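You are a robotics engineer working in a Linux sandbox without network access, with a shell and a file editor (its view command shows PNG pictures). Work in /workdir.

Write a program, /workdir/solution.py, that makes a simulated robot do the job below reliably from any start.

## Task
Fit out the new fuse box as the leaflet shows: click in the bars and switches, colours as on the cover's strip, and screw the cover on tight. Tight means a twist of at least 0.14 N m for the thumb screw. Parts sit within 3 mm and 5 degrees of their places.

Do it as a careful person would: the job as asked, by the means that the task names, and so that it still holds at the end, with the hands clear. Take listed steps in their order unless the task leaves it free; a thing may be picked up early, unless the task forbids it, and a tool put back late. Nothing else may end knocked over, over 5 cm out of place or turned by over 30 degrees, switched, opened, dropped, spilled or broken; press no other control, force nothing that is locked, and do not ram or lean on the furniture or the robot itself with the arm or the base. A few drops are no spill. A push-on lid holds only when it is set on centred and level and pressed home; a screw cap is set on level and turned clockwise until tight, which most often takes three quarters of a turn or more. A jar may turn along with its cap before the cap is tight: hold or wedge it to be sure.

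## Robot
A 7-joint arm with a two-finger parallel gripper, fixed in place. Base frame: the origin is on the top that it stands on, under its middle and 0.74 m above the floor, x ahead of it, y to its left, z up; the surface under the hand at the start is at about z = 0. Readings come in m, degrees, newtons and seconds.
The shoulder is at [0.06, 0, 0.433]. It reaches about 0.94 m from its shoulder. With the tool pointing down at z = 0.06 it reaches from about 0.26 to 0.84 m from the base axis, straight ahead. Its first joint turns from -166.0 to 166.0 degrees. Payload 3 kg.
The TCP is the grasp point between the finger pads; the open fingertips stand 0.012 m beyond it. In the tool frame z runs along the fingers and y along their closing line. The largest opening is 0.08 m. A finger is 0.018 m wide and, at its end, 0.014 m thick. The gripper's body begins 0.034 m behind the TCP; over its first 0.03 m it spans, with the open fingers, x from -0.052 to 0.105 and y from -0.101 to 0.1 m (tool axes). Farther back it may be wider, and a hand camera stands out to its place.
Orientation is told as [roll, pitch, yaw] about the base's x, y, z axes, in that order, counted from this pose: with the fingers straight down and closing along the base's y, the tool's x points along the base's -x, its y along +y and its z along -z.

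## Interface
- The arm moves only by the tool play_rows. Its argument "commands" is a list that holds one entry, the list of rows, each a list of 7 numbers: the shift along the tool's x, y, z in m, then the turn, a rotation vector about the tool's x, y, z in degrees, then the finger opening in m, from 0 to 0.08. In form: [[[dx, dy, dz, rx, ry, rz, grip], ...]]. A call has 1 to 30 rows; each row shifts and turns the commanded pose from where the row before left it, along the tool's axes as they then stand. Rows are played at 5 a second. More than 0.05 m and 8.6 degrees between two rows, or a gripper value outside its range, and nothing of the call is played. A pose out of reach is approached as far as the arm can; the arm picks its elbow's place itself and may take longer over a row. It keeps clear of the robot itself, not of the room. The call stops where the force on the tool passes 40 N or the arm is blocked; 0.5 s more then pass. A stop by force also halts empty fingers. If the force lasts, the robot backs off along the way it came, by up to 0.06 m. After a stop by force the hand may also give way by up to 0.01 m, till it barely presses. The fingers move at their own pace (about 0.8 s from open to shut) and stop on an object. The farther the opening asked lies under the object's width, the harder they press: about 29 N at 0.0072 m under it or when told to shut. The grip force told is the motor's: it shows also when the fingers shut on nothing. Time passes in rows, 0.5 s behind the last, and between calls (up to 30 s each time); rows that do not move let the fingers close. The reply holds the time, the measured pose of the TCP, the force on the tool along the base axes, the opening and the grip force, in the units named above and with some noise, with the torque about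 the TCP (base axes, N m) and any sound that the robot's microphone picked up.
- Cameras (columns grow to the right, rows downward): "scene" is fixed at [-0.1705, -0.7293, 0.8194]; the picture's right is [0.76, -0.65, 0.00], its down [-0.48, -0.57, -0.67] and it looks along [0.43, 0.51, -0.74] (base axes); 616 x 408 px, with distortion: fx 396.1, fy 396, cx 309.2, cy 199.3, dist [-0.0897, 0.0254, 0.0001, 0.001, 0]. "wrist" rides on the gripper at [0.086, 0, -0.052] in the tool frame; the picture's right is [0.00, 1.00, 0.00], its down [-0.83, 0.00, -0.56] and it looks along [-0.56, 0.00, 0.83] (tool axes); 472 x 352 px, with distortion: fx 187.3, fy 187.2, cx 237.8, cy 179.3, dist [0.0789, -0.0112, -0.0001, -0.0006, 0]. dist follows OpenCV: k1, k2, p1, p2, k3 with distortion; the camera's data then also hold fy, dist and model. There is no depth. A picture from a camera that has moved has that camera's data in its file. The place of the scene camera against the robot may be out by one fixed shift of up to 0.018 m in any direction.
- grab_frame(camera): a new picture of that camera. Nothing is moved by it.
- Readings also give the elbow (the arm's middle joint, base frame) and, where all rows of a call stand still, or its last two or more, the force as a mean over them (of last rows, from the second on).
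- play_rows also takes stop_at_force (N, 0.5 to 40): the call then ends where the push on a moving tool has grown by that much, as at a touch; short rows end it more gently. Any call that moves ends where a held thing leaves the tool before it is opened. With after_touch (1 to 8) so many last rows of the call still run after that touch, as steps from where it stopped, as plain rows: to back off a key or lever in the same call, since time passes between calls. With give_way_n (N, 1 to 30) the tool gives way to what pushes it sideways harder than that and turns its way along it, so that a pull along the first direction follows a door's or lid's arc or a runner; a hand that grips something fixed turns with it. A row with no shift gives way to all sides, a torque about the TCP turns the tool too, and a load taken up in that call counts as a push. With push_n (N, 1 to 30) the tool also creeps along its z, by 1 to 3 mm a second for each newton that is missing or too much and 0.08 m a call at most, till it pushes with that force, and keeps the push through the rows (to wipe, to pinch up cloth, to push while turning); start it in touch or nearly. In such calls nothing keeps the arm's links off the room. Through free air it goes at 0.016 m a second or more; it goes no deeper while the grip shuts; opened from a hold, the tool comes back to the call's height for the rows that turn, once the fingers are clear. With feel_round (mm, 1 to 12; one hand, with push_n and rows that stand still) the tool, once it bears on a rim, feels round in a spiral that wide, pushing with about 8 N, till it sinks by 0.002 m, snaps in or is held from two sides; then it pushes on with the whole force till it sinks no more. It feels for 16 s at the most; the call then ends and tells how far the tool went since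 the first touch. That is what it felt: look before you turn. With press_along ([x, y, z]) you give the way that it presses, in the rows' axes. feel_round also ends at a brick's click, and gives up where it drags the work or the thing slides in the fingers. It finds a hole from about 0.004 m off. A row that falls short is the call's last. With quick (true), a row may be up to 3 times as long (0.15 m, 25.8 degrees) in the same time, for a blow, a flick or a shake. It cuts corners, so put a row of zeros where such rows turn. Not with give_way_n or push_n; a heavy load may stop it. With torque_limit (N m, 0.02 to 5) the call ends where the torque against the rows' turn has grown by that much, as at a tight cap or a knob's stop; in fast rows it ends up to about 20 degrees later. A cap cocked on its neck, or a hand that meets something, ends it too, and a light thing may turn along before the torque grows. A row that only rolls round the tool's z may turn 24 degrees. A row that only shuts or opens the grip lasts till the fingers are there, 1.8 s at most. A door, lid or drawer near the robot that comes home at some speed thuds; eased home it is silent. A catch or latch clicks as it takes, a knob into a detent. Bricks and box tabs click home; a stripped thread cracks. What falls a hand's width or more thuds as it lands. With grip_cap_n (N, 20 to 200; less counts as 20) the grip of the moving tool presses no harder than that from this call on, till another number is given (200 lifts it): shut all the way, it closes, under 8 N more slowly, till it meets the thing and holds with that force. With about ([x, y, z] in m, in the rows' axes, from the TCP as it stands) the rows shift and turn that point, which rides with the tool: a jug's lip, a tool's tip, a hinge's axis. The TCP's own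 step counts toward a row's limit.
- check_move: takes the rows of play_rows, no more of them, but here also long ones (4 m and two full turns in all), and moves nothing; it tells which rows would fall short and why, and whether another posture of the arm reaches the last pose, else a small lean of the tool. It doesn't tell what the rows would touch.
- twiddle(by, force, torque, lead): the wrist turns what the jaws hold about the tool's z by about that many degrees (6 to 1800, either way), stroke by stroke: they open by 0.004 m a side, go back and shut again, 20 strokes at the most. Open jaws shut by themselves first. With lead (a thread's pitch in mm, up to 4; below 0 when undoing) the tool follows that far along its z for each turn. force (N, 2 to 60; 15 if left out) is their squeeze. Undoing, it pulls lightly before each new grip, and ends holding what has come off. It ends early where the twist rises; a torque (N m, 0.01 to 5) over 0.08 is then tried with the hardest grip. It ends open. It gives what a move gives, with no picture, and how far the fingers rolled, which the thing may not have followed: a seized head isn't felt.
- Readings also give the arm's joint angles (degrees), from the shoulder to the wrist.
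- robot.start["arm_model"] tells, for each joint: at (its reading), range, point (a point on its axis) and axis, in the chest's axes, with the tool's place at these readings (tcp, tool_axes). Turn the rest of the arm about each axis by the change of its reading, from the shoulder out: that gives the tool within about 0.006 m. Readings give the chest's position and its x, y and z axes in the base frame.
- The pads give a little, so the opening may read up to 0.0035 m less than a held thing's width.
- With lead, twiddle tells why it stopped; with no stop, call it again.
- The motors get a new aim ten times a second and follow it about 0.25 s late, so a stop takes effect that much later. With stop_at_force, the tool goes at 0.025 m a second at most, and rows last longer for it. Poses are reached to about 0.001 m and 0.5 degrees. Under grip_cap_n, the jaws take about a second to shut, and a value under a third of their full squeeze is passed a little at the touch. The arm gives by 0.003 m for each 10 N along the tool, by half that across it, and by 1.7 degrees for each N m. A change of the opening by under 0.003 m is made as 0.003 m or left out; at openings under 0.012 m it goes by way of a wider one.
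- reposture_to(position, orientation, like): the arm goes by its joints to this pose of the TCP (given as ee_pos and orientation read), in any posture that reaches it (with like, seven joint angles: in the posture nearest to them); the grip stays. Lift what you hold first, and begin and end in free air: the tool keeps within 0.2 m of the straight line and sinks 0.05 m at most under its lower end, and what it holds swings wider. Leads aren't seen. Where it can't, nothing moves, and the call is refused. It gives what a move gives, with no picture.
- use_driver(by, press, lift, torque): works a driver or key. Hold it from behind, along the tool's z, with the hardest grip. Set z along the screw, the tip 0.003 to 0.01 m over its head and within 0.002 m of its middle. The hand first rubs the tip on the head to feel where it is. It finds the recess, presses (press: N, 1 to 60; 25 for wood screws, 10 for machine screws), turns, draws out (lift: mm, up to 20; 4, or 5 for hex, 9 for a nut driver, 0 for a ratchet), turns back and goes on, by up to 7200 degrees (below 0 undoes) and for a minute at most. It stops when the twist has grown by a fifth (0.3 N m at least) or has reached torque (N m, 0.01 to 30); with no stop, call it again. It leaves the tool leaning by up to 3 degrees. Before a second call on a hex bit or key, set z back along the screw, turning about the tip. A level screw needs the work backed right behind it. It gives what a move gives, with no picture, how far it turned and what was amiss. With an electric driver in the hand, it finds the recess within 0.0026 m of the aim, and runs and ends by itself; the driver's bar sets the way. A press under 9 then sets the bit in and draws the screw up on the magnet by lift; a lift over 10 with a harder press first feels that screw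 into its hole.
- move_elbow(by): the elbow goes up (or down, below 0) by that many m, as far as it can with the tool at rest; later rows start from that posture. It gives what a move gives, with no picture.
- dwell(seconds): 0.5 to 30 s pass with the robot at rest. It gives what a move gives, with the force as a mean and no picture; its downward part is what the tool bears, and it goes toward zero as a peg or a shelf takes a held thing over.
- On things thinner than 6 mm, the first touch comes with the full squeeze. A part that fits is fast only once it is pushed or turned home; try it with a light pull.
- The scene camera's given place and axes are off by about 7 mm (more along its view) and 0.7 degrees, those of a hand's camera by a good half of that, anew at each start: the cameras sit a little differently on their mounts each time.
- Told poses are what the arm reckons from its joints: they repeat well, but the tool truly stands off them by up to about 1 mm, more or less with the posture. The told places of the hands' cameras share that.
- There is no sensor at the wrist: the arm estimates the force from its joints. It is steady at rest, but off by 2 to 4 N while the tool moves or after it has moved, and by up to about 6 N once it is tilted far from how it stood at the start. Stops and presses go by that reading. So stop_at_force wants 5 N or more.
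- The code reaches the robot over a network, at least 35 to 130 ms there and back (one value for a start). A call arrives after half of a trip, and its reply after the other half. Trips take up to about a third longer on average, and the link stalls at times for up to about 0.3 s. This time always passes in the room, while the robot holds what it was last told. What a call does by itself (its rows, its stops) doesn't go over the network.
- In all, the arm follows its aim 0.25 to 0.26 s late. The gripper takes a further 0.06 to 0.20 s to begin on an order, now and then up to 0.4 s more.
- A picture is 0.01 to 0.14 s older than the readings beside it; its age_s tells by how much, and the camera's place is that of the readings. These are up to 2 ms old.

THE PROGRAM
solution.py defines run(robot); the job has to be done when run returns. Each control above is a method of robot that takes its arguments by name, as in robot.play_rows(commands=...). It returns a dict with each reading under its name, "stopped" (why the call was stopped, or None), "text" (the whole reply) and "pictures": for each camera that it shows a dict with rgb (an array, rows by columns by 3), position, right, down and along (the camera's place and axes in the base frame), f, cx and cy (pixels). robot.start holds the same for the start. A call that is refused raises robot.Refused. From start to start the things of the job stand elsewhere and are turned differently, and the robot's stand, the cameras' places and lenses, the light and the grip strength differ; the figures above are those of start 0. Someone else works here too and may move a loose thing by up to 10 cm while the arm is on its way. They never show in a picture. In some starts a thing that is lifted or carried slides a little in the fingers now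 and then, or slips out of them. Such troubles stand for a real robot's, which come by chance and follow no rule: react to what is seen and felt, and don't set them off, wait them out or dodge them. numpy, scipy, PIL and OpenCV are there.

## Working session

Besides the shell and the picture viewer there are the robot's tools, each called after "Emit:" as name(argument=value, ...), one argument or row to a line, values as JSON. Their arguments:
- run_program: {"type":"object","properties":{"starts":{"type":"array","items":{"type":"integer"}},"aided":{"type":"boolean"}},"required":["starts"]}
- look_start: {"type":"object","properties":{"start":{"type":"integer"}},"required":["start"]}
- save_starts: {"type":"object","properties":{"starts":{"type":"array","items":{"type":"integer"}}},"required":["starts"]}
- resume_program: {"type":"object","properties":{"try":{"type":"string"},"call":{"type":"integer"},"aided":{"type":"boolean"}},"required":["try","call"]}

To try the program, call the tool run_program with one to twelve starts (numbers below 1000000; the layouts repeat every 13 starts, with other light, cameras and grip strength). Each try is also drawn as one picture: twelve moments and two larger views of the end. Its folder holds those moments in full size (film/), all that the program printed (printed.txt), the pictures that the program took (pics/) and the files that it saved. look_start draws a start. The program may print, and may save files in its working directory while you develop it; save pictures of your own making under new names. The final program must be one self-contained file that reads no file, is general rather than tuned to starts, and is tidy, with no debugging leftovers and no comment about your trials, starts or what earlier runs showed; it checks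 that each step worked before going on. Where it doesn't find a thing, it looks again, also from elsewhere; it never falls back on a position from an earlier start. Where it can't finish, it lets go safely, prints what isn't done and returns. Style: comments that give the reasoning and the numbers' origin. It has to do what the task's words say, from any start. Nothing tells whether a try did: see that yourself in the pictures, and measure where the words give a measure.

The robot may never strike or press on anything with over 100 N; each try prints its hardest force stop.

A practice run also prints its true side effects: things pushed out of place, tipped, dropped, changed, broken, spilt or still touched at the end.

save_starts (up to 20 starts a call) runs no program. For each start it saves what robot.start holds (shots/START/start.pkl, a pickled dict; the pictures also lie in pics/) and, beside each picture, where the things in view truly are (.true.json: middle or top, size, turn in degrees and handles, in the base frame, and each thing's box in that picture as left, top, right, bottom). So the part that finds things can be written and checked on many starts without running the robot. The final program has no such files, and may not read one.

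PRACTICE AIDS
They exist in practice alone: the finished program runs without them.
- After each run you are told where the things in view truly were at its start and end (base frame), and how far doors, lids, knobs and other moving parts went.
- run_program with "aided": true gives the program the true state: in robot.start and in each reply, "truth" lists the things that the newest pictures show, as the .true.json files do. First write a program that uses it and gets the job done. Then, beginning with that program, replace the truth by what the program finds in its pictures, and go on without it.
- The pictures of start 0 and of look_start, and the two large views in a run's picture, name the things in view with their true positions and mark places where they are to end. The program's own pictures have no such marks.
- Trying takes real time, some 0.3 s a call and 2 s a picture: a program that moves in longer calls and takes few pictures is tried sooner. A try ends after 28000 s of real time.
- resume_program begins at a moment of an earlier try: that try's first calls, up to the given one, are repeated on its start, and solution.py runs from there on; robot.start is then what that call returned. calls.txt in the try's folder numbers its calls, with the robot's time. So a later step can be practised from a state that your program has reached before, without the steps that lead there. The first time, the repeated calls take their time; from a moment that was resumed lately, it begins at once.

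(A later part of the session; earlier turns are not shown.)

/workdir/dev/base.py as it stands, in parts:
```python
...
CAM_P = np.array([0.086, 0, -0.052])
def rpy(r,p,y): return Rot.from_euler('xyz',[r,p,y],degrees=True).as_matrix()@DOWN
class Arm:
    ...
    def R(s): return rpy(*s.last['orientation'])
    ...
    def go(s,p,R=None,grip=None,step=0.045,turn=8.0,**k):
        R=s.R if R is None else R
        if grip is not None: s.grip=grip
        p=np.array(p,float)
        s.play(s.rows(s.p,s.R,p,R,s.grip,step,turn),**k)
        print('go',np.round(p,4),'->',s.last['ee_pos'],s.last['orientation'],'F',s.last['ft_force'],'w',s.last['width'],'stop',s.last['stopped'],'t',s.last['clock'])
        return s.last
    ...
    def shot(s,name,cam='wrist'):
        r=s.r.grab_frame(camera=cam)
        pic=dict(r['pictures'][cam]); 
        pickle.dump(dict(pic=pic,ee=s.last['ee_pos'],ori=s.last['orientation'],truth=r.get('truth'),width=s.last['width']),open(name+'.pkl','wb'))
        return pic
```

```bash
cd /workdir/runs/003_start1; ls . pics film; cat calls.txt | cut -c1-300; python3 -c "
import cv2,numpy as np,pickle
ims=[pickle.load(open(f'leaf{i}.pkl','rb'))['pic']['rgb'][::-1,::-1,::-1] for i in (3,2,1,6,5,4)]
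ims=[cv2.resize(np.ascontiguousarray(i[100:]),None,fx=2,fy=2,interpolation=cv2.INTER_CUBIC) for i in ims]
cv2.imwrite('/workdir/v/a.png',np.vstack([np.hstack([ims[0],ims[2]]),np.hstack([ims[3],ims[5]])]))
"
```

```text
.:
box0.pkl
box1.pkl
calls.txt
cover0.pkl
film
film.png
leaf0.pkl
leaf1.pkl
leaf2.pkl
leaf3.pkl
leaf4.pkl
leaf5.pkl
leaf6.pkl
pics
printed.txt
solution.py

film:
00_0s.png
01_9s.png
02_9s.png
03_19s.png
04_19s.png
05_29s.png
06_29s.png
07_38s.png
08_38s.png
09_44s.png
10_44s.png
11_47s.png

pics:
000_scene.json
000_scene.png
000_wrist.json
000_wrist.png
003_wrist.json
003_wrist.png
004_wrist.json
004_wrist.png
007_wrist.json
007_wrist.png
009_wrist.json
009_wrist.png
012_wrist.json
012_wrist.png
015_wrist.json
015_wrist.png
017_wrist.json
017_wrist.png
020_wrist.json
020_wrist.png
023_wrist.json
023_wrist.png
026_wrist.json
026_wrist.png
028_wrist.json
028_wrist.png
1 1.2 s play_rows
2 2.4 s play_rows
3 2.5 s grab_frame
4 2.7 s grab_frame
5 9.3 s play_rows
6 9.4 s grab_frame
7 14.1 s play_rows
8 14.2 s grab_frame
9 18.9 s play_rows
10 19.0 s grab_frame
11 28.7 s play_rows
12 28.8 s grab_frame
13 33.4 s play_rows
14 33.6 s grab_frame
15 38.2 s play_rows
16 38.4 s grab_frame
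17 40.2 s play_rows
18 41.7 s play_rows
19 41.8 s grab_frame
20 44.2 s play_rows
21 44.4 s grab_frame
22 47.1 s play_rows
23 47.3 s grab_frame
```

View /workdir/v/a.png

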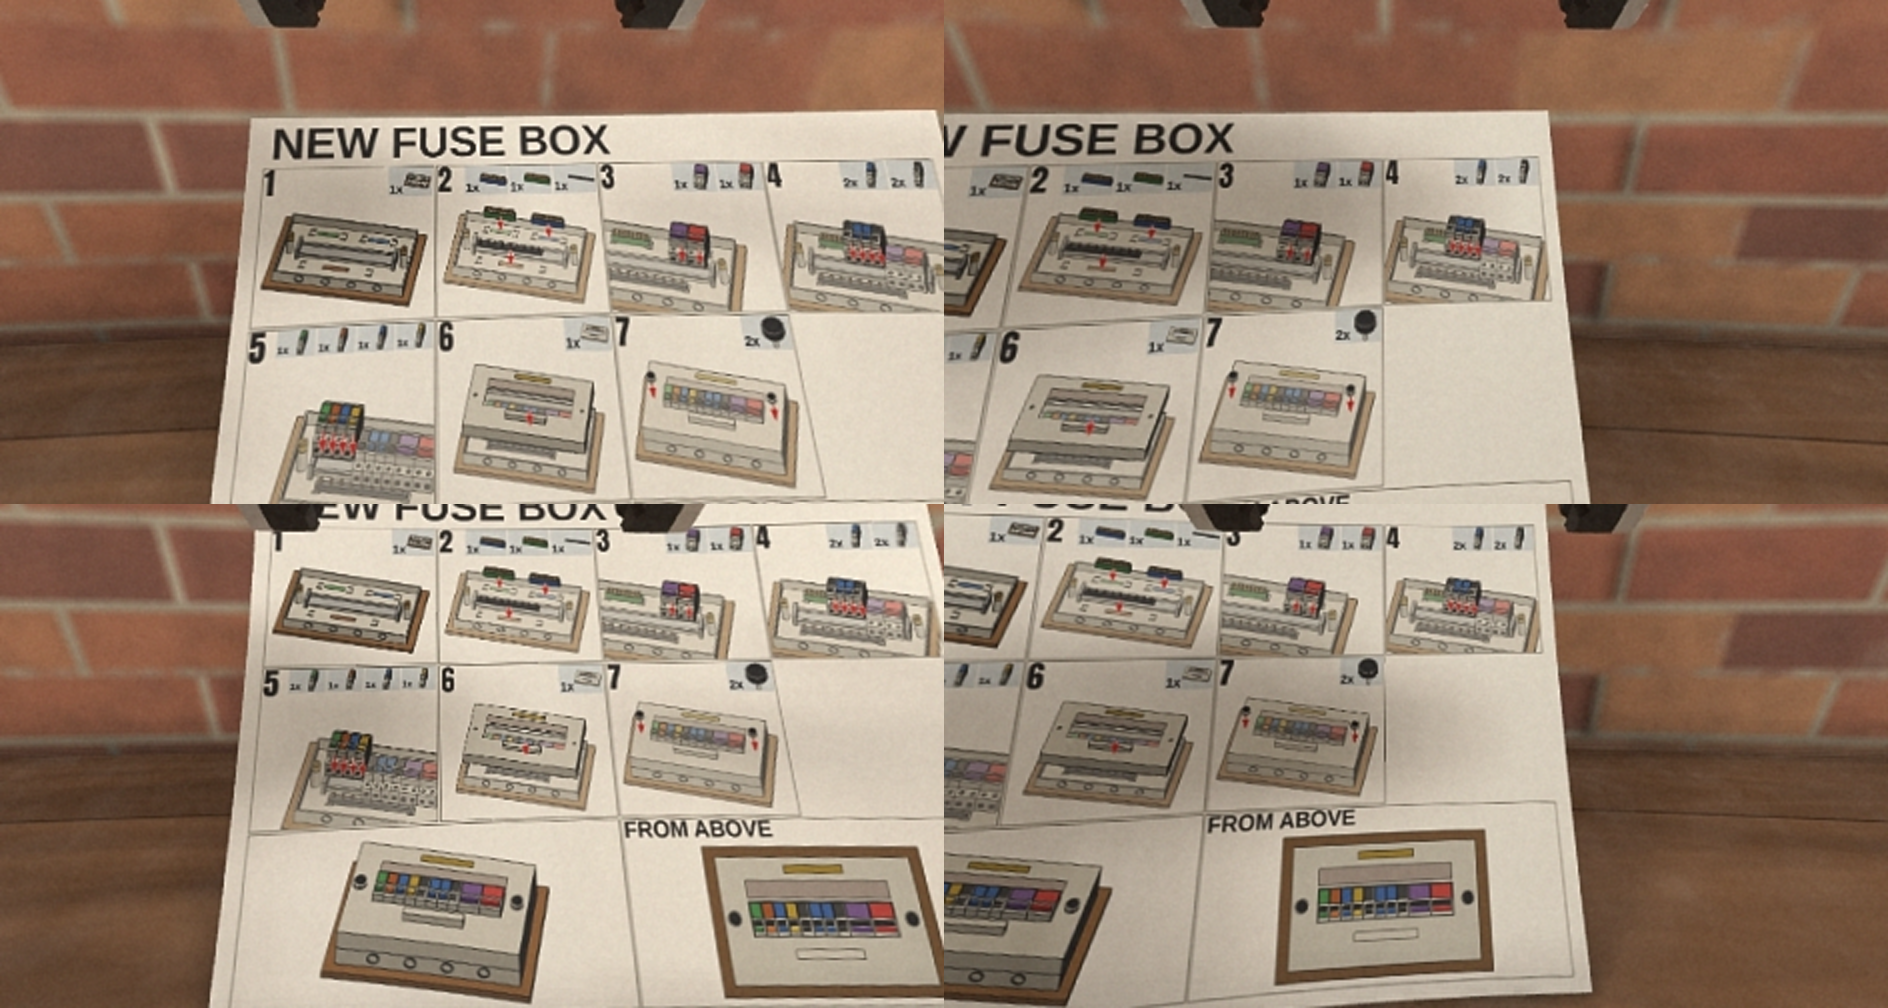

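```bash
cd /workdir/runs/003_start1; python3 -c "
import cv2,numpy as np,pickle
ims=[pickle.load(open(f'{n}.pkl','rb'))['pic']['rgb'][::-1,::-1,::-1] for n in ('box1','cover0')]
ims=[cv2.resize(np.ascontiguousarray(i),None,fx=2,fy=2,interpolation=cv2.INTER_CUBIC) for i in ims]
cv2.imwrite('/workdir/v/a.png',np.hstack(ims))
print(pickle.load(open('box1.pkl','rb'))['truth'])
"
```

```text
[{'name': 'back box', 'centre': [0.232, -0.077, 0.038], 'size': [0.335, 0.2, 0.076], 'yaw': -91.0, 'tilt': 0, 'foot_top_z': [0.0, 0.076]}, {'name': 'front cover', 'centre': [0.18, 0.33, 0.025], 'size': [0.3, 0.17, 0.05], 'yaw': -69.0, 'tilt': 0, 'foot_top_z': [0.0, 0.05]}, {'name': 'busbar', 'centre': [0.404, -0.108, 0.012], 'size': [0.162, 0.012, 0.023], 'yaw': -86.0, 'tilt': 0, 'foot_top_z': [0.0, 0.023]}, {'name': 'earth bar', 'centre': [0.369, 0.19, 0.015], 'size': [0.08, 0.012, 0.03], 'yaw': -126.0, 'tilt': 0, 'foot_top_z': [0.0, 0.03]}, {'name': 'neutral bar', 'centre': [0.375, 0.279, 0.015], 'size': [0.08, 0.012, 0.03], 'yaw': -116.0, 'tilt': 0, 'foot_top_z': [0.0, 0.03]}, {'name': 'mains isolator', 'centre': [0.157, -0.307, 0.035], 'size': [0.036, 0.082, 0.07], 'yaw': -89.0, 'tilt': 0, 'foot_top_z': [0.0, 0.07]}, {'name': 'trip unit', 'centre': [0.309, -0.297, 0.035], 'size': [0.036, 0.082, 0.07], 'yaw': -102.0, 'tilt': 0, 'foot_top_z': [0.0, 0.07]}, {'name': 'black circuit breaker', 'centre': [0.441, -0.38, 0.035], 'size': [0.018, 0.082, 0.07], 'yaw': -83.0, 'tilt': 0, 'foot_top_z': [0.0, 0.07]}, {'name': 'blue circuit breaker', 'centre': [0.207, -0.362, 0.035], 'size': [0.018, 0.082, 0.07], 'yaw': -91.0, 'tilt': 0, 'foot_top_z': [0.0, 0.07]}, {'name': 'blue circuit breaker', 'centre': [0.388, -0.507, 0.035], 'size': [0.018, 0.082, 0.07], 'yaw': -69.0, 'tilt': 0, 'foot_top_z': [0.0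, 0.07]}, {'name': 'black circuit breaker', 'centre': [0.172, -0.446, 0.035], 'size': [0.018, 0.082, 0.07], 'yaw': -82.0, 'tilt': 0, 'foot_top_z': [0.0, 0.07]}, {'name': 'yellow circuit breaker', 'centre': [0.331, -0.375, 0.035], 'size': [0.018, 0.082, 0.07], 'yaw': -91.0, 'tilt': 0, 'foot_top_z': [0.0, 0.07]}, {'name': 'blue circuit breaker', 'centre': [0.222, -0.53, 0.035], 'size': [0.018, 0.082, 0.07], 'yaw': -66.0, 'tilt': 0, 'foot_top_z': [0.0, 0.07]}, {'name': 'orange circuit breaker', 'centre': [0.293, -0.447, 0.035], 'size': [0.018, 0.082, 0.07], 'yaw': -98.0, 'tilt': 0, 'foot_top_z': [0.0, 0.07]}, {'name': 'green circuit breaker', 'centre': [0.168, -0.4, 0.035], 'size': [0.018, 0.082, 0.07], 'yaw': -85.0, 'tilt': 0, 'foot_top_z': [0.0, 0.07]}, {'name': 'thumb screw', 'centre': [0.457, -0.184, 0.023], 'size': [0.022, 0.022, 0.029], 'yaw': -75.0, 'tilt': 0, 'foot_top_z': [0.008, 0.037]}]
```

View /workdir/v/a.png

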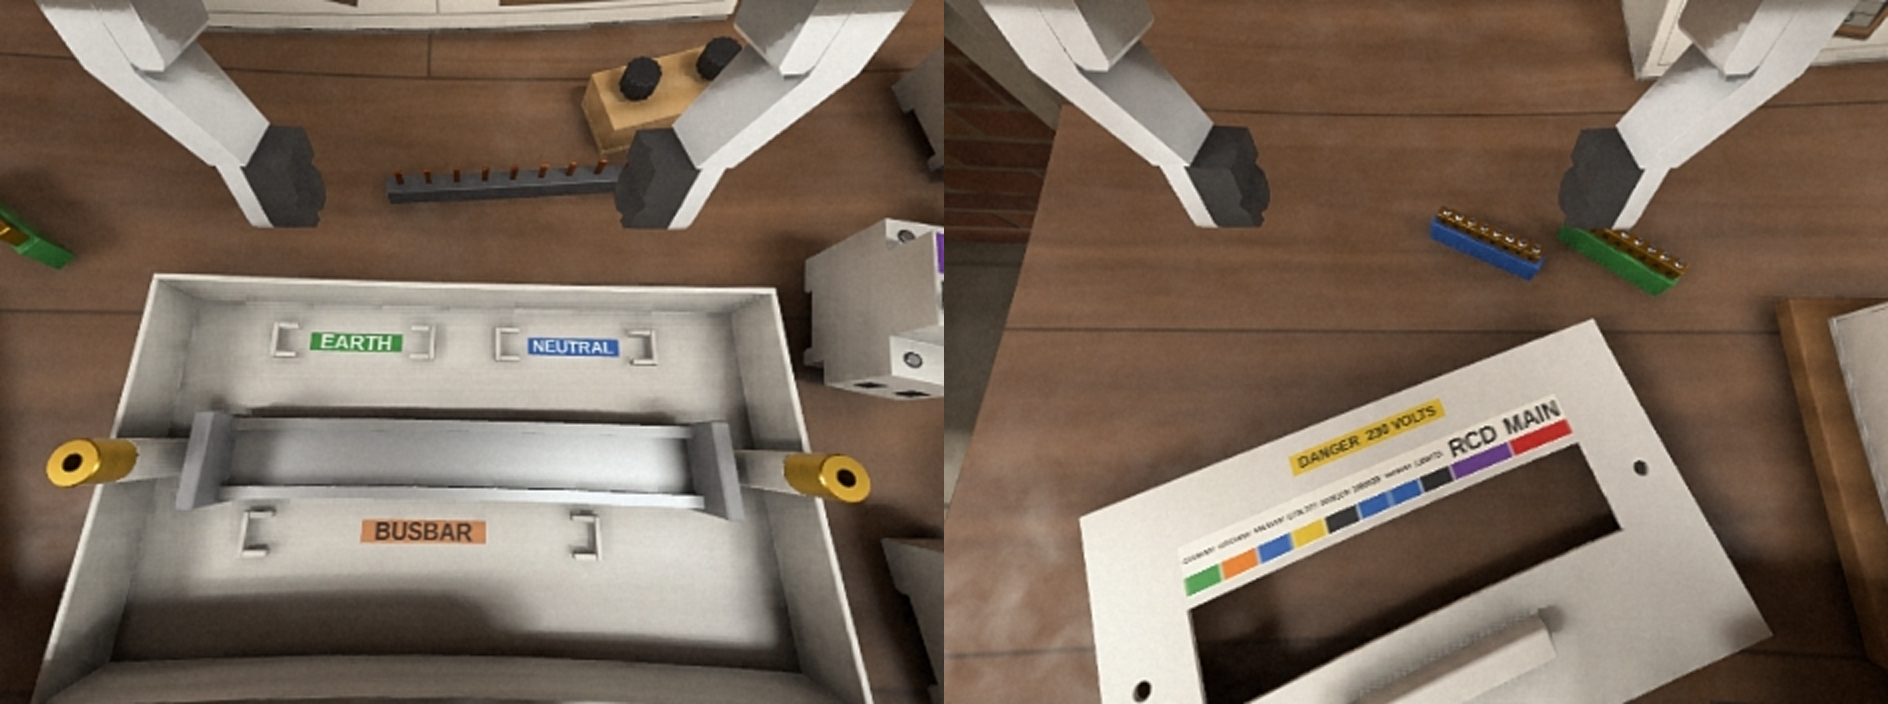

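View /workdir/runs/003_start1/film.png

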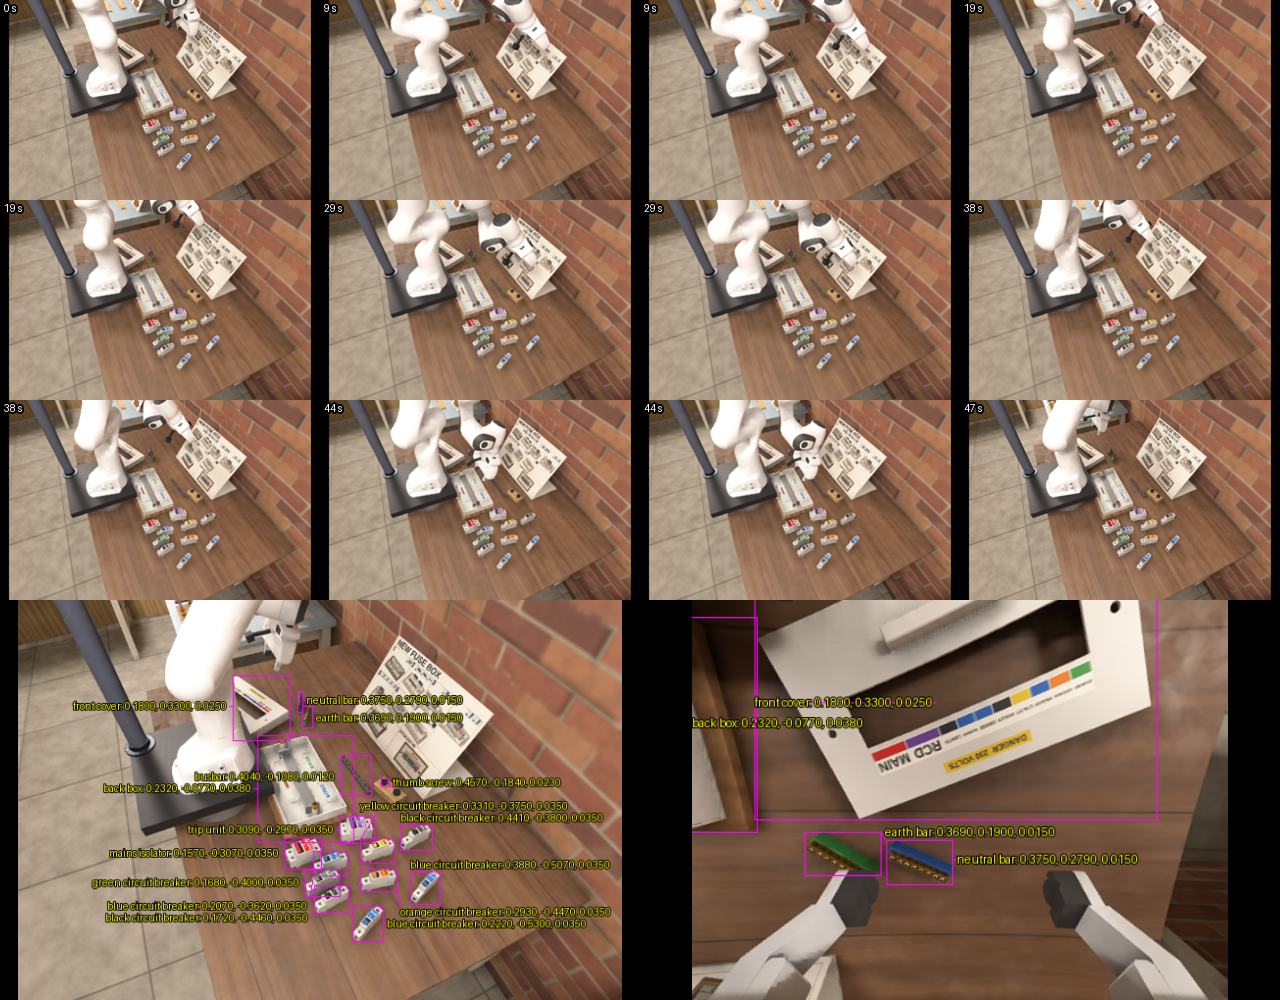

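```bash
cd /workdir; cat > dev/e2.py <<'EOF'
def run(robot):
    a=Arm(robot)
    def chk(p,R,name):
        rv=Rot.from_matrix(a.R.T@R).as_rotvec(degrees=True)
        r=robot.check_move(commands=[[[*map(float,a.R.T@(np.array(p)-a.p)),*map(float,rv),0.05]]])
        print(name,p,r['text'])
        return r
    a.go([0.40,-0.05,0.18],rpy(0,0,0))
    for yaw in (90,-90):
        a.go([0.40,-0.05,0.18],rpy(0,0,yaw/2))
        a.go([0.40,-0.05,0.18],rpy(0,0,yaw))
        print(a.last['text'])
        for p in ([0.232,-0.16,0.085],[0.232,-0.08,0.085],[0.232,0.02,0.085],[0.232,0.02,0.15],[0.195,-0.05,0.035],[0.195,-0.05,0.08],[0.285,-0.03,0.045],[0.232,0.053,0.10]):
            r=chk(p,rpy(0,0,yaw),yaw)
    print(r)
EOF
cat dev/base.py dev/e2.py > solution.py
```

```text
(no output)
```

Emit:
run_program(
  starts=[1],
)

```text
start 1: the program ran to its end; ended at 13 s after 21 calls; force stops 0; side effects: none; picture: runs/004_start1/film.png
truly, at the start (base frame, m): back box middle [0.232, -0.077, 0.038], turned -91.0 degrees; front cover middle [0.18, 0.33, 0.025], turned -69.0 degrees; busbar middle [0.404, -0.108, 0.012], turned -86.0 degrees; earth bar middle [0.369, 0.19, 0.015], turned -126.0 degrees; neutral bar middle [0.375, 0.279, 0.015], turned -116.0 degrees; mains isolator middle [0.157, -0.307, 0.035], turned -89.0 degrees; trip unit middle [0.309, -0.297, 0.035], turned -102.0 degrees; black circuit breaker middle [0.441, -0.38, 0.035], turned -83.0 degrees; blue circuit breaker middle [0.207, -0.362, 0.035], turned -91.0 degrees; blue circuit breaker middle [0.388, -0.507, 0.035], turned -69.0 degrees; black circuit breaker middle [0.172, -0.446, 0.035], turned -82.0 degrees; yellow circuit breaker middle [0.331, -0.375, 0.035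], turned -91.0 degrees; blue circuit breaker middle [0.222, -0.53, 0.035], turned -66.0 degrees; orange circuit breaker middle [0.293, -0.447, 0.035], turned -98.0 degrees; green circuit breaker middle [0.168, -0.4, 0.035], turned -85.0 degrees; thumb screw middle [0.457, -0.184, 0.023], turned -75.0 degrees
truly, at the end (base frame, m): back box middle [0.232, -0.077, 0.038], turned -91.0 degrees; front cover middle [0.18, 0.33, 0.025], turned -69.0 degrees; busbar middle [0.404, -0.108, 0.012], turned -86.0 degrees; earth bar middle [0.369, 0.19, 0.015], turned -126.0 degrees; neutral bar middle [0.375, 0.279, 0.015], turned -116.0 degrees; mains isolator middle [0.157, -0.307, 0.035], turned -89.0 degrees; trip unit middle [0.309, -0.297, 0.035], turned -102.0 degrees; black circuit breaker middle [0.441, -0.38, 0.035], turned -83.0 degrees; blue circuit breaker middle [0.207, -0.362, 0.035], turned -91.0 degrees; blue circuit breaker middle [0.388, -0.507, 0.035], turned -69.0 degrees; black circuit breaker middle [0.172, -0.446, 0.035], turned -82.0 degrees; yellow circuit breaker middle [0.331, -0.375, 0.035], turned -91.0 degrees; blue circuit breaker middle [0.222, -0.53, 0.035], turned -66.0 degrees; orange circuit breaker middle [0.293, -0.447, 0.035], turned -98.0 degrees; green circuit breaker middle [0.168, -0.4, 0.035], turned -85.0 degrees; thumb screw middle [0.457, -0.184, 0.023], turned -75.0 degrees
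 [-21.0, 21.0, 0.0] degrees about the base axes)
go [ 0.4  -0.05  0.18] -> [0.4002, -0.0506, 0.1798] [-0.1, -0.2, -45.4] F [1.4, 1.2, -0.8] w 0.0799 stop None t 10.3
go [ 0.4  -0.05  0.18] -> [0.3996, -0.0501, 0.1802] [-0.1, 0.3, -89.6] F [0.9, -0.1, -3.4] w 0.0799 stop None t 12.1
clock: 12.1
ee_pos: [0.3996, -0.0501, 0.1802]
orientation: [-0.1, 0.3, -89.6]
ft_force: [0.9, -0.1, -3.4]
ft_torque: [0.16, 0.04, 0.07]
width: 0.0799
grasp_force: 0.0
joint angles: [2.0, 2.3, -9.7, 165.7, 3.2, 12.2, 78.8]
elbow: [0.1539, -0.011, 0.7458]
joints allow a turn about the tool's z of: [40.0, -290.0]
chest position: [0.0, -0.0001, 0.4329]
chest axes: [[1.0, 0.0, 0.0], [0.0, 1.0, 0.0], [0.0, 0.0, 1.0]]
-90 [0.232, -0.16, 0.085] every row is in reach
-90 [0.232, -0.08, 0.085] every row is in reach
-90 [0.232, 0.02, 0.085] would fall short: row 1 (row 1: joint 4, 6 at its end (1 is at the shoulder); short by 0.05 m and 0.0 degrees; no clear posture reaches the last pose from here; it does with the tool turned by [0.0, 30.0, 0.0] degrees about the base axes)
-90 [0.232, 0.02, 0.15] would fall short: row 1 (row 1: joint 4 at its end (1 is at the shoulder); short by 0.074 m and 0.0 degrees; no clear posture reaches the last pose from here; it does with the tool turned by [0.0, 30.0, 0.0] degrees about the base axes)
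-90 [0.195, -0.05, 0.035] would fall short: row 1 (row 1: the arm would meet the robot's body; short by 0.068 m and 0.0 degrees; no clear posture reaches the last pose from here)
-90 [0.195, -0.05, 0.08] would fall short: row 1 (row 1: joint 4, 6 at its end (1 is at the shoulder); short by 0.079 m and 0.0 degrees; no clear posture reaches the last pose from here)
-90 [0.285, -0.03, 0.045] every row is in reach
-90 [0.232, 0.053, 0.1] would fall short: row 1 (row 1: the arm would meet the robot's body; short by 0.036 m and 0.0 degrees; no clear posture reaches the last pose from here; it does with the tool turned by [0.0, 30.0, 0.0] degrees about the base axes)
{'stopped': None, 'text': "would fall short: row 1 (row 1: the arm would meet the robot's body; short by 0.036 m and 0.0 degrees; no clear posture reaches the last pose from here; it does with the tool turned by [0.0, 30.0, 0.0] degrees about the base axes)", 'would fall short': "row 1 (row 1: the arm would meet the robot's body; short by 0.036 m and 0.0 degrees; no clear posture reaches the last pose from here; it does with the tool turned by [0.0, 30.0, 0.0] degrees about the base axes)", 'pictures': {}}
```

```bash
cd /workdir; cat runs/004_start1/printed.txt | head -30 | cut -c1-330; python3 -c "
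import pickle
for i in range(13):
    d=pickle.load(open(f'shots/{i}/start.pkl','rb'));print(i,d['arm_model']['point'][0],d['arm_model']['range'][6])"
```

```text
go [ 0.4  -0.05  0.18] -> [0.3995, -0.0497, 0.1802] [0.1, 0.0, 0.0] F [2.0, 0.5, -0.3] w 0.0799 stop None t 1.4
go [ 0.4  -0.05  0.18] -> [0.4005, -0.0499, 0.1802] [0.1, 0.0, 45.0] F [0.9, 1.8, -1.4] w 0.0799 stop None t 3.2
go [ 0.4  -0.05  0.18] -> [0.3997, -0.0506, 0.1802] [-0.2, 0.0, 90.2] F [1.6, 1.3, -0.6] w 0.0799 stop None t 5.0
clock: 5.0
ee_pos: [0.3997, -0.0506, 0.1802]
orientation: [-0.2, 0.0, 90.2]
ft_force: [1.6, 1.3, -0.6]
ft_torque: [-0.03, 0.14, 0.08]
width: 0.0799
grasp_force: 0.0
joint angles: [-9.9, 2.3, 1.3, 165.9, -0.1, 11.7, -98.6]
elbow: [0.1539, -0.0139, 0.7461]
joints allow a turn about the tool's z of: [220.0, -110.0]
chest position: [0.0, -0.0001, 0.4329]
chest axes: [[1.0, 0.0, 0.0], [0.0, 1.0, 0.0], [0.0, 0.0, 1.0]]
90 [0.232, -0.16, 0.085] every row is in reach
90 [0.232, -0.08, 0.085] every row is in reach
90 [0.232, 0.02, 0.085] would fall short: row 1 (row 1: the arm would meet the robot's body; short by 0.039 m and 0.0 degrees; no clear posture reaches the last pose from here; it does with the tool turned by [0.0, 30.0, 0.0] degrees about the base axes)
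90 [0.232, 0.02, 0.15] would fall short: row 1 (row 1: joint 4 at its end (1 is at the shoulder); short by 0.075 m and 0.0 degrees; no clear posture reaches the last pose from here; it does with the tool turned by [0.0, 30.0, 0.0] degrees about the base axes)
90 [0.195, -0.05, 0.035] would fall short: row 1 (row 1: the arm would meet the robot's body; short by 0.067 m and 0.0 degrees; no clear posture reaches the last pose from here)
90 [0.195, -0.05, 0.08] would fall short: row 1 (row 1: the arm would meet the robot's body; short by 0.063 m and 0.0 degrees; no clear posture reaches the last pose from here)
90 [0.285, -0.03, 0.045] every row is in reach
90 [0.232, 0.053, 0.1] would fall short: row 1 (row 1: the arm would meet the robot's body; short by 0.036 m and 0.0 degrees; no clear posture reaches the last pose from here; it does with the tool turned by [-21.0, 21.0, 0.0] degrees about the base axes)
go [ 0.4  -0.05  0.18] -> [0.4002, -0.0506, 0.1798] [-0.1, -0.2, -45.4] F [1.4, 1.2, -0.8] w 0.0799 stop None t 10.3
go [ 0.4  -0.05  0.18] -> [0.3996, -0.0501, 0.1802] [-0.1, 0.3, -89.6] F [0.9, -0.1, -3.4] w 0.0799 stop None t 12.1
clock: 12.1
ee_pos: [0.3996, -0.0501, 0.1802]
orientation: [-0.1, 0.3, -89.6]
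ft_force: [0.9, -0.1, -3.4]
ft_torque: [0.16, 0.04, 0.07]
0 [0.06, 0.0, 0.0] [-209.0, 119.0]
1 [0.06, 0.0, 0.0] [-209.0, 119.0]
2 [0.06, 0.0, 0.0] [-209.0, 119.0]
3 [0.06, 0.0, 0.0] [-209.0, 119.0]
4 [0.06, 0.0, 0.0] [-209.0, 119.0]
5 [0.06, 0.0, 0.0] [-209.0, 119.0]
6 [0.06, 0.0, 0.0] [-209.0, 119.0]
7 [0.06, 0.0, 0.0] [-209.0, 119.0]
8 [0.06, 0.0, 0.0] [-209.0, 119.0]
9 [0.06, 0.0, 0.0] [-209.0, 119.0]
10 [0.06, 0.0, 0.0] [-209.0, 119.0]
11 [0.06, 0.0, 0.0] [-209.0, 119.0]
12 [0.06, 0.0, 0.0] [-209.0, 119.0]
```

```bash
cd /workdir; cat >> dev/base.py <<'EOF'
def RZ(a): return Rot.from_euler('z',a,degrees=True).as_matrix()
def view(a,target,dist,yaw,pitch,name,off=10):
    R=RZ(yaw)@rpy(0,pitch,0)
    ang=math.radians(34.2-off)
    d=R@np.array([-math.sin(ang),0,math.cos(ang)])
    c=np.array(target)-dist*d
    p=c-R@CAM_P
    dy=(yaw-a.last['orientation'][2]+180)%360-180
    a.go(p,R)
    a.last=a.r.dwell(seconds=0.5)
    a.shot(name)
def thing(robot,name,k=0):
    t=[x for x in robot.start['truth'] if x['name']==name][k]
    return np.array(t['centre']),t['yaw']
EOF
cat > dev/e3.py <<'EOF'
def run(robot):
    a=Arm(robot)
    c,y=thing(robot,'back box'); B=RZ(y); c[2]=0
    k=0
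    for loc,dist,yaw,pitch in [((0,0,.02),.26,95,20),((0,0,.02),.22,95,0),((-.08,0,.02),.19,95,20),((.08,0,.02),.19,95,20),
        ((-.08,0,.02),.2,140,5),((-.08,0,.02),.2,185,0),((0.0,0,.02),.2,185,10),((0.1,0,.02),.2,185,10),((0,0,.02),.22,120,10),((.08,0,.02),.2,50,5),((.08,0,.02),.2,5,0),((-.02,0,.02),.2,5,0),((-.08,0,.02),.2,5,15),((0,-0.03,.02),.22,-45,5)]:
        view(a,c+B@np.array(loc),dist,yaw,pitch,f'box{k:02d}');k+=1
    a.go([0.45,0.25,0.22],rpy(0,0,0))
    k=0
    for nm,vs in (('mains isolator',[(.17,-16,0),(.17,30,0),(.17,74,0),(.16,74,20)]),('blue circuit breaker',[(.17,87,0),(.16,87,20),(.17,45,0),(.17,-3,0)]),('trip unit',[(.17,12,0),(.16,102,15)])):
        c,y=thing(robot,nm)
        for dist,yaw,pitch in vs:
            view(a,c+[0,0,.025],dist,yaw,pitch,f'brk{k:02d}',off=0);k+=1
    k=0
    for nm,vs in (('thumb screw',[(.15,90,0),(.14,45,10),(.15,0,0)]),('busbar',[(.16,0,0),(.16,45,0),(.15,83,0),(.15,83,20)]),('earth bar',[(.15,73,0),(.14,73,20),(.15,120,0),(.15,163,0)])):
        c,y=thing(robot,nm)
        a.go(a.p*[1,1,0]+[0,0,.16])
        for dist,yaw,pitch in vs:
            view(a,c+[0,0,.015],dist,yaw,pitch,f'sm{k:02d}',off=0);k+=1
    c,y=thing(robot,'front cover');k=0
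    a.go(a.p*[1,1,0]+[0,0,.16])
    for dist,yaw,pitch in [(.22,172,0),(.22,130,5),(.24,82,20),(.2,82,0),(.22,40,5),(.22,-8,0)]:
        view(a,c,dist,yaw,pitch,f'cov{k:02d}',off=0);k+=1
EOF
cat dev/base.py dev/e3.py > solution.py
```

```text
(no output)
```

Emit:
run_program(
  starts=[11],
  aided=true,
)

```text
start 11: the program ran to its end; ended at 124 s after 128 calls; force stops 0; side effects: none; picture: runs/005_start11/film.png
truly, at the start (base frame, m): back box middle [0.338, 0.251, 0.038], turned 5.0 degrees; front cover middle [-0.02, 0.281, 0.025], turned -8.0 degrees; busbar middle [0.356, 0.42, 0.012], turned -7.0 degrees; earth bar middle [0.151, 0.447, 0.015], turned -17.0 degrees; neutral bar middle [0.053, 0.475, 0.015], turned -1.0 degrees; mains isolator middle [0.589, 0.138, 0.035], turned -16.0 degrees; trip unit middle [0.597, 0.274, 0.035], turned 12.0 degrees; black circuit breaker middle [0.648, 0.443, 0.035], turned 18.0 degrees; blue circuit breaker middle [0.66, 0.151, 0.035], turned -3.0 degrees; blue circuit breaker middle [0.838, 0.336, 0.035], turned 14.0 degrees; black circuit breaker middle [0.745, 0.183, 0.035], turned -15.0 degrees; yellow circuit breaker middle [0.668, 0.316, 0.035], turned -7.0 degrees; blue circuit breaker middle [0.793, 0.33, 0.035], turned 0.0 degrees; orange circuit breaker middle [0.723, 0.444, 0.035], turned -25.0 degrees; green circuit breaker middle [0.699, 0.209, 0.035], turned 0.0 degrees; thumb screw middle [0.535, 0.451, 0.023], turned 1.0 degrees
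truly, at the end (base frame, m): back box middle [0.338, 0.251, 0.038], turned 5.0 degrees; front cover middle [-0.02, 0.281, 0.025], turned -8.0 degrees; busbar middle [0.356, 0.42, 0.012], turned -7.0 degrees; earth bar middle [0.151, 0.447, 0.015], turned -17.0 degrees; neutral bar middle [0.053, 0.475, 0.015], turned -1.0 degrees; mains isolator middle [0.589, 0.138, 0.035], turned -16.0 degrees; trip unit middle [0.597, 0.274, 0.035], turned 12.0 degrees; black circuit breaker middle [0.648, 0.443, 0.035], turned 18.0 degrees; blue circuit breaker middle [0.66, 0.151, 0.035], turned -3.0 degrees; blue circuit breaker middle [0.838, 0.336, 0.035], turned 14.0 degrees; black circuit breaker middle [0.745, 0.183, 0.035], turned -15.0 degrees; yellow circuit breaker middle [0.668, 0.316, 0.035], turned -7.0 degrees; blue circuit breaker middle [0.793, 0.33, 0.035], turned 0.0 degrees; orange circuit breaker middle [0.723, 0.444, 0.035], turned -25.0 degrees; green circuit breaker middle [0.699, 0.209, 0.035], turned 0.0 degrees; thumb screw middle [0.535, 0.451, 0.023], turned 1.0 degrees
84] [0.2, 15.2, 102.7] F [-0.2, 0.2, 1.2] w 0.08 stop None t 70.6
go [0.593  0.2905 0.16  ] -> [0.5928, 0.29, 0.1598] [0.2, 15.2, 102.5] F [-0.2, -0.4, 1.3] w 0.08 stop None t 72.6
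go [0.535  0.4527 0.1101] -> [0.5356, 0.4544, 0.1107] [0.1, 0.0, 89.6] F [-1.1, 0.3, 0.9] w 0.08 stop None t 73.9
go [0.5479 0.4639 0.0996] -> [0.5479, 0.4638, 0.1] [0.0, 10.1, 45.2] F [-1.7, 0.6, 1.6] w 0.08 stop None t 76.8
go [0.5367 0.451  0.1101] -> [0.5365, 0.4511, 0.11] [0.3, -0.1, -0.4] F [-0.8, 0.4, 1.1] w 0.08 stop None t 79.8
go [0.5365 0.451  0.16  ] -> [0.5362, 0.4515, 0.1594] [0.2, -0.1, -0.3] F [-1.9, 1.4, 0.1] w 0.08 stop None t 82.0
go [0.3521 0.42   0.1073] -> [0.3525, 0.4199, 0.1075] [0.1, -0.3, 0.1] F [-0.9, 1.2, -0.4] w 0.08 stop None t 83.6
go [0.3532 0.4172 0.1073] -> [0.3532, 0.417, 0.1074] [0.0, 0.0, 44.9] F [-0.6, 1.2, 0.4] w 0.08 stop None t 86.4
go [0.3562 0.4217 0.0991] -> [0.3552, 0.4222, 0.0991] [0.3, 0.0, 83.0] F [-0.5, -0.9, 0.3] w 0.08 stop None t 89.8
go [0.3592 0.446  0.0941] -> [0.3594, 0.4458, 0.0951] [-0.2, 20.2, 82.9] F [-0.8, -0.4, 0.8] w 0.08 stop None t 92.1
go [0.3592 0.4465 0.16  ] -> [0.359, 0.446, 0.1609] [-0.2, 19.9, 82.9] F [-0.1, 1.1, 0.5] w 0.08 stop None t 94.1
go [0.1515 0.4486 0.1021] -> [0.1513, 0.4491, 0.1014] [-0.1, 0.2, 72.9] F [-0.3, 1.2, 0.6] w 0.08 stop None t 95.7
go [0.1594 0.4744 0.0874] -> [0.1598, 0.4745, 0.0875] [0.0, 19.8, 73.2] F [-1.0, 1.0, 1.4] w 0.08 stop None t 97.9
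go [0.1502 0.4485 0.1021] -> [0.1491, 0.4491, 0.1027] [0.1, 0.1, 120.1] F [-1.4, 1.1, 0.7] w 0.08 stop None t 101.0
go [0.1494 0.4475 0.1021] -> [0.1498, 0.4475, 0.1018] [0.0, 0.4, 163.0] F [-1.5, 0.1, 1.2] w 0.08 stop None t 103.8
go [0.1501 0.4476 0.16  ] -> [0.1501, 0.4463, 0.1593] [0.0, 0.3, 162.8] F [-1.6, 0.8, 0.8] w 0.08 stop None t 106.0
go [0.0173 0.2758 0.155 ] -> [0.0179, 0.2762, 0.1553] [-0.1, -0.1, 171.9] F [-1.7, 0.5, 0.2] w 0.08 stop None t 108.0
go [-0.0032  0.2609  0.1577] -> [0.0107, 0.271, 0.1557] [0.2, 1.6, 158.2] F [-0.5, 0.2, 0.8] w 0.08 stop None t 110.2
go [-0.0194  0.2851  0.1794] -> [-0.0191, 0.2851, 0.18] [0.3, 20.2, 82.0] F [-0.8, 0.2, 0.0] w 0.08 stop None t 113.9
go [-0.0237  0.2548  0.1384] -> [-0.0241, 0.2554, 0.1384] [-0.2, 0.2, 81.9] F [-1.6, 1.7, 0.7] w 0.08 stop None t 116.6
go [-0.0401  0.2642  0.1577] -> [-0.0348, 0.2608, 0.1509] [0.4, 3.1, 53.9] F [-1.3, 0.9, 0.4] w 0.08 stop None t 119.2
go [-0.0573  0.2862  0.155 ] -> [-0.0542, 0.2834, 0.1547] [-0.4, 0.4, -0.6] F [-0.7, 1.5, 0.3] w 0.08 stop None t 122.5
```

```bash
cd /workdir; cat > dev/sheet.py <<'EOF'
import cv2,numpy as np,pickle,sys,glob,os
def load(f):
    if f.endswith('.pkl'): return pickle.load(open(f,'rb'))['pic']['rgb'][:,:,::-1]
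    return cv2.imread(f)
def sheet(ims,cols,scale,out,names=None):
    ims=[cv2.resize(np.ascontiguousarray(i),None,fx=scale,fy=scale,interpolation=cv2.INTER_CUBIC if scale>=1 else cv2.INTER_AREA) for i in ims]
    h=max(i.shape[0] for i in ims);w=max(i.shape[1] for i in ims)
    ims=[cv2.copyMakeBorder(i,0,h-i.shape[0],0,w-i.shape[1],cv2.BORDER_CONSTANT) for i in ims]
    if names:
        for i,n in zip(ims,names): cv2.putText(i,n,(3,14),0,0.5,(0,255,255),1,cv2.LINE_AA)
    while len(ims)%cols: ims.append(np.zeros_like(ims[0]))
    cv2.imwrite(out,np.vstack([np.hstack(ims[k:k+cols]) for k in range(0,len(ims),cols)]))
if __name__=='__main__':
    cols=int(sys.argv[1]);scale=float(sys.argv[2]);fs=sys.argv[3:]
    sheet([load(f) for f in fs],cols,scale,'/workdir/v/a.png',[os.path.basename(f)[:-4] for f in fs])
EOF
python3 dev/sheet.py 4 1 runs/005_start11/box*.pkl; cp v/a.png v/b.png;  python3 dev/sheet.py 4 1 runs/005_start11/brk*.pkl runs/005_start11/cov*.pkl
```

```text
(no output)
```

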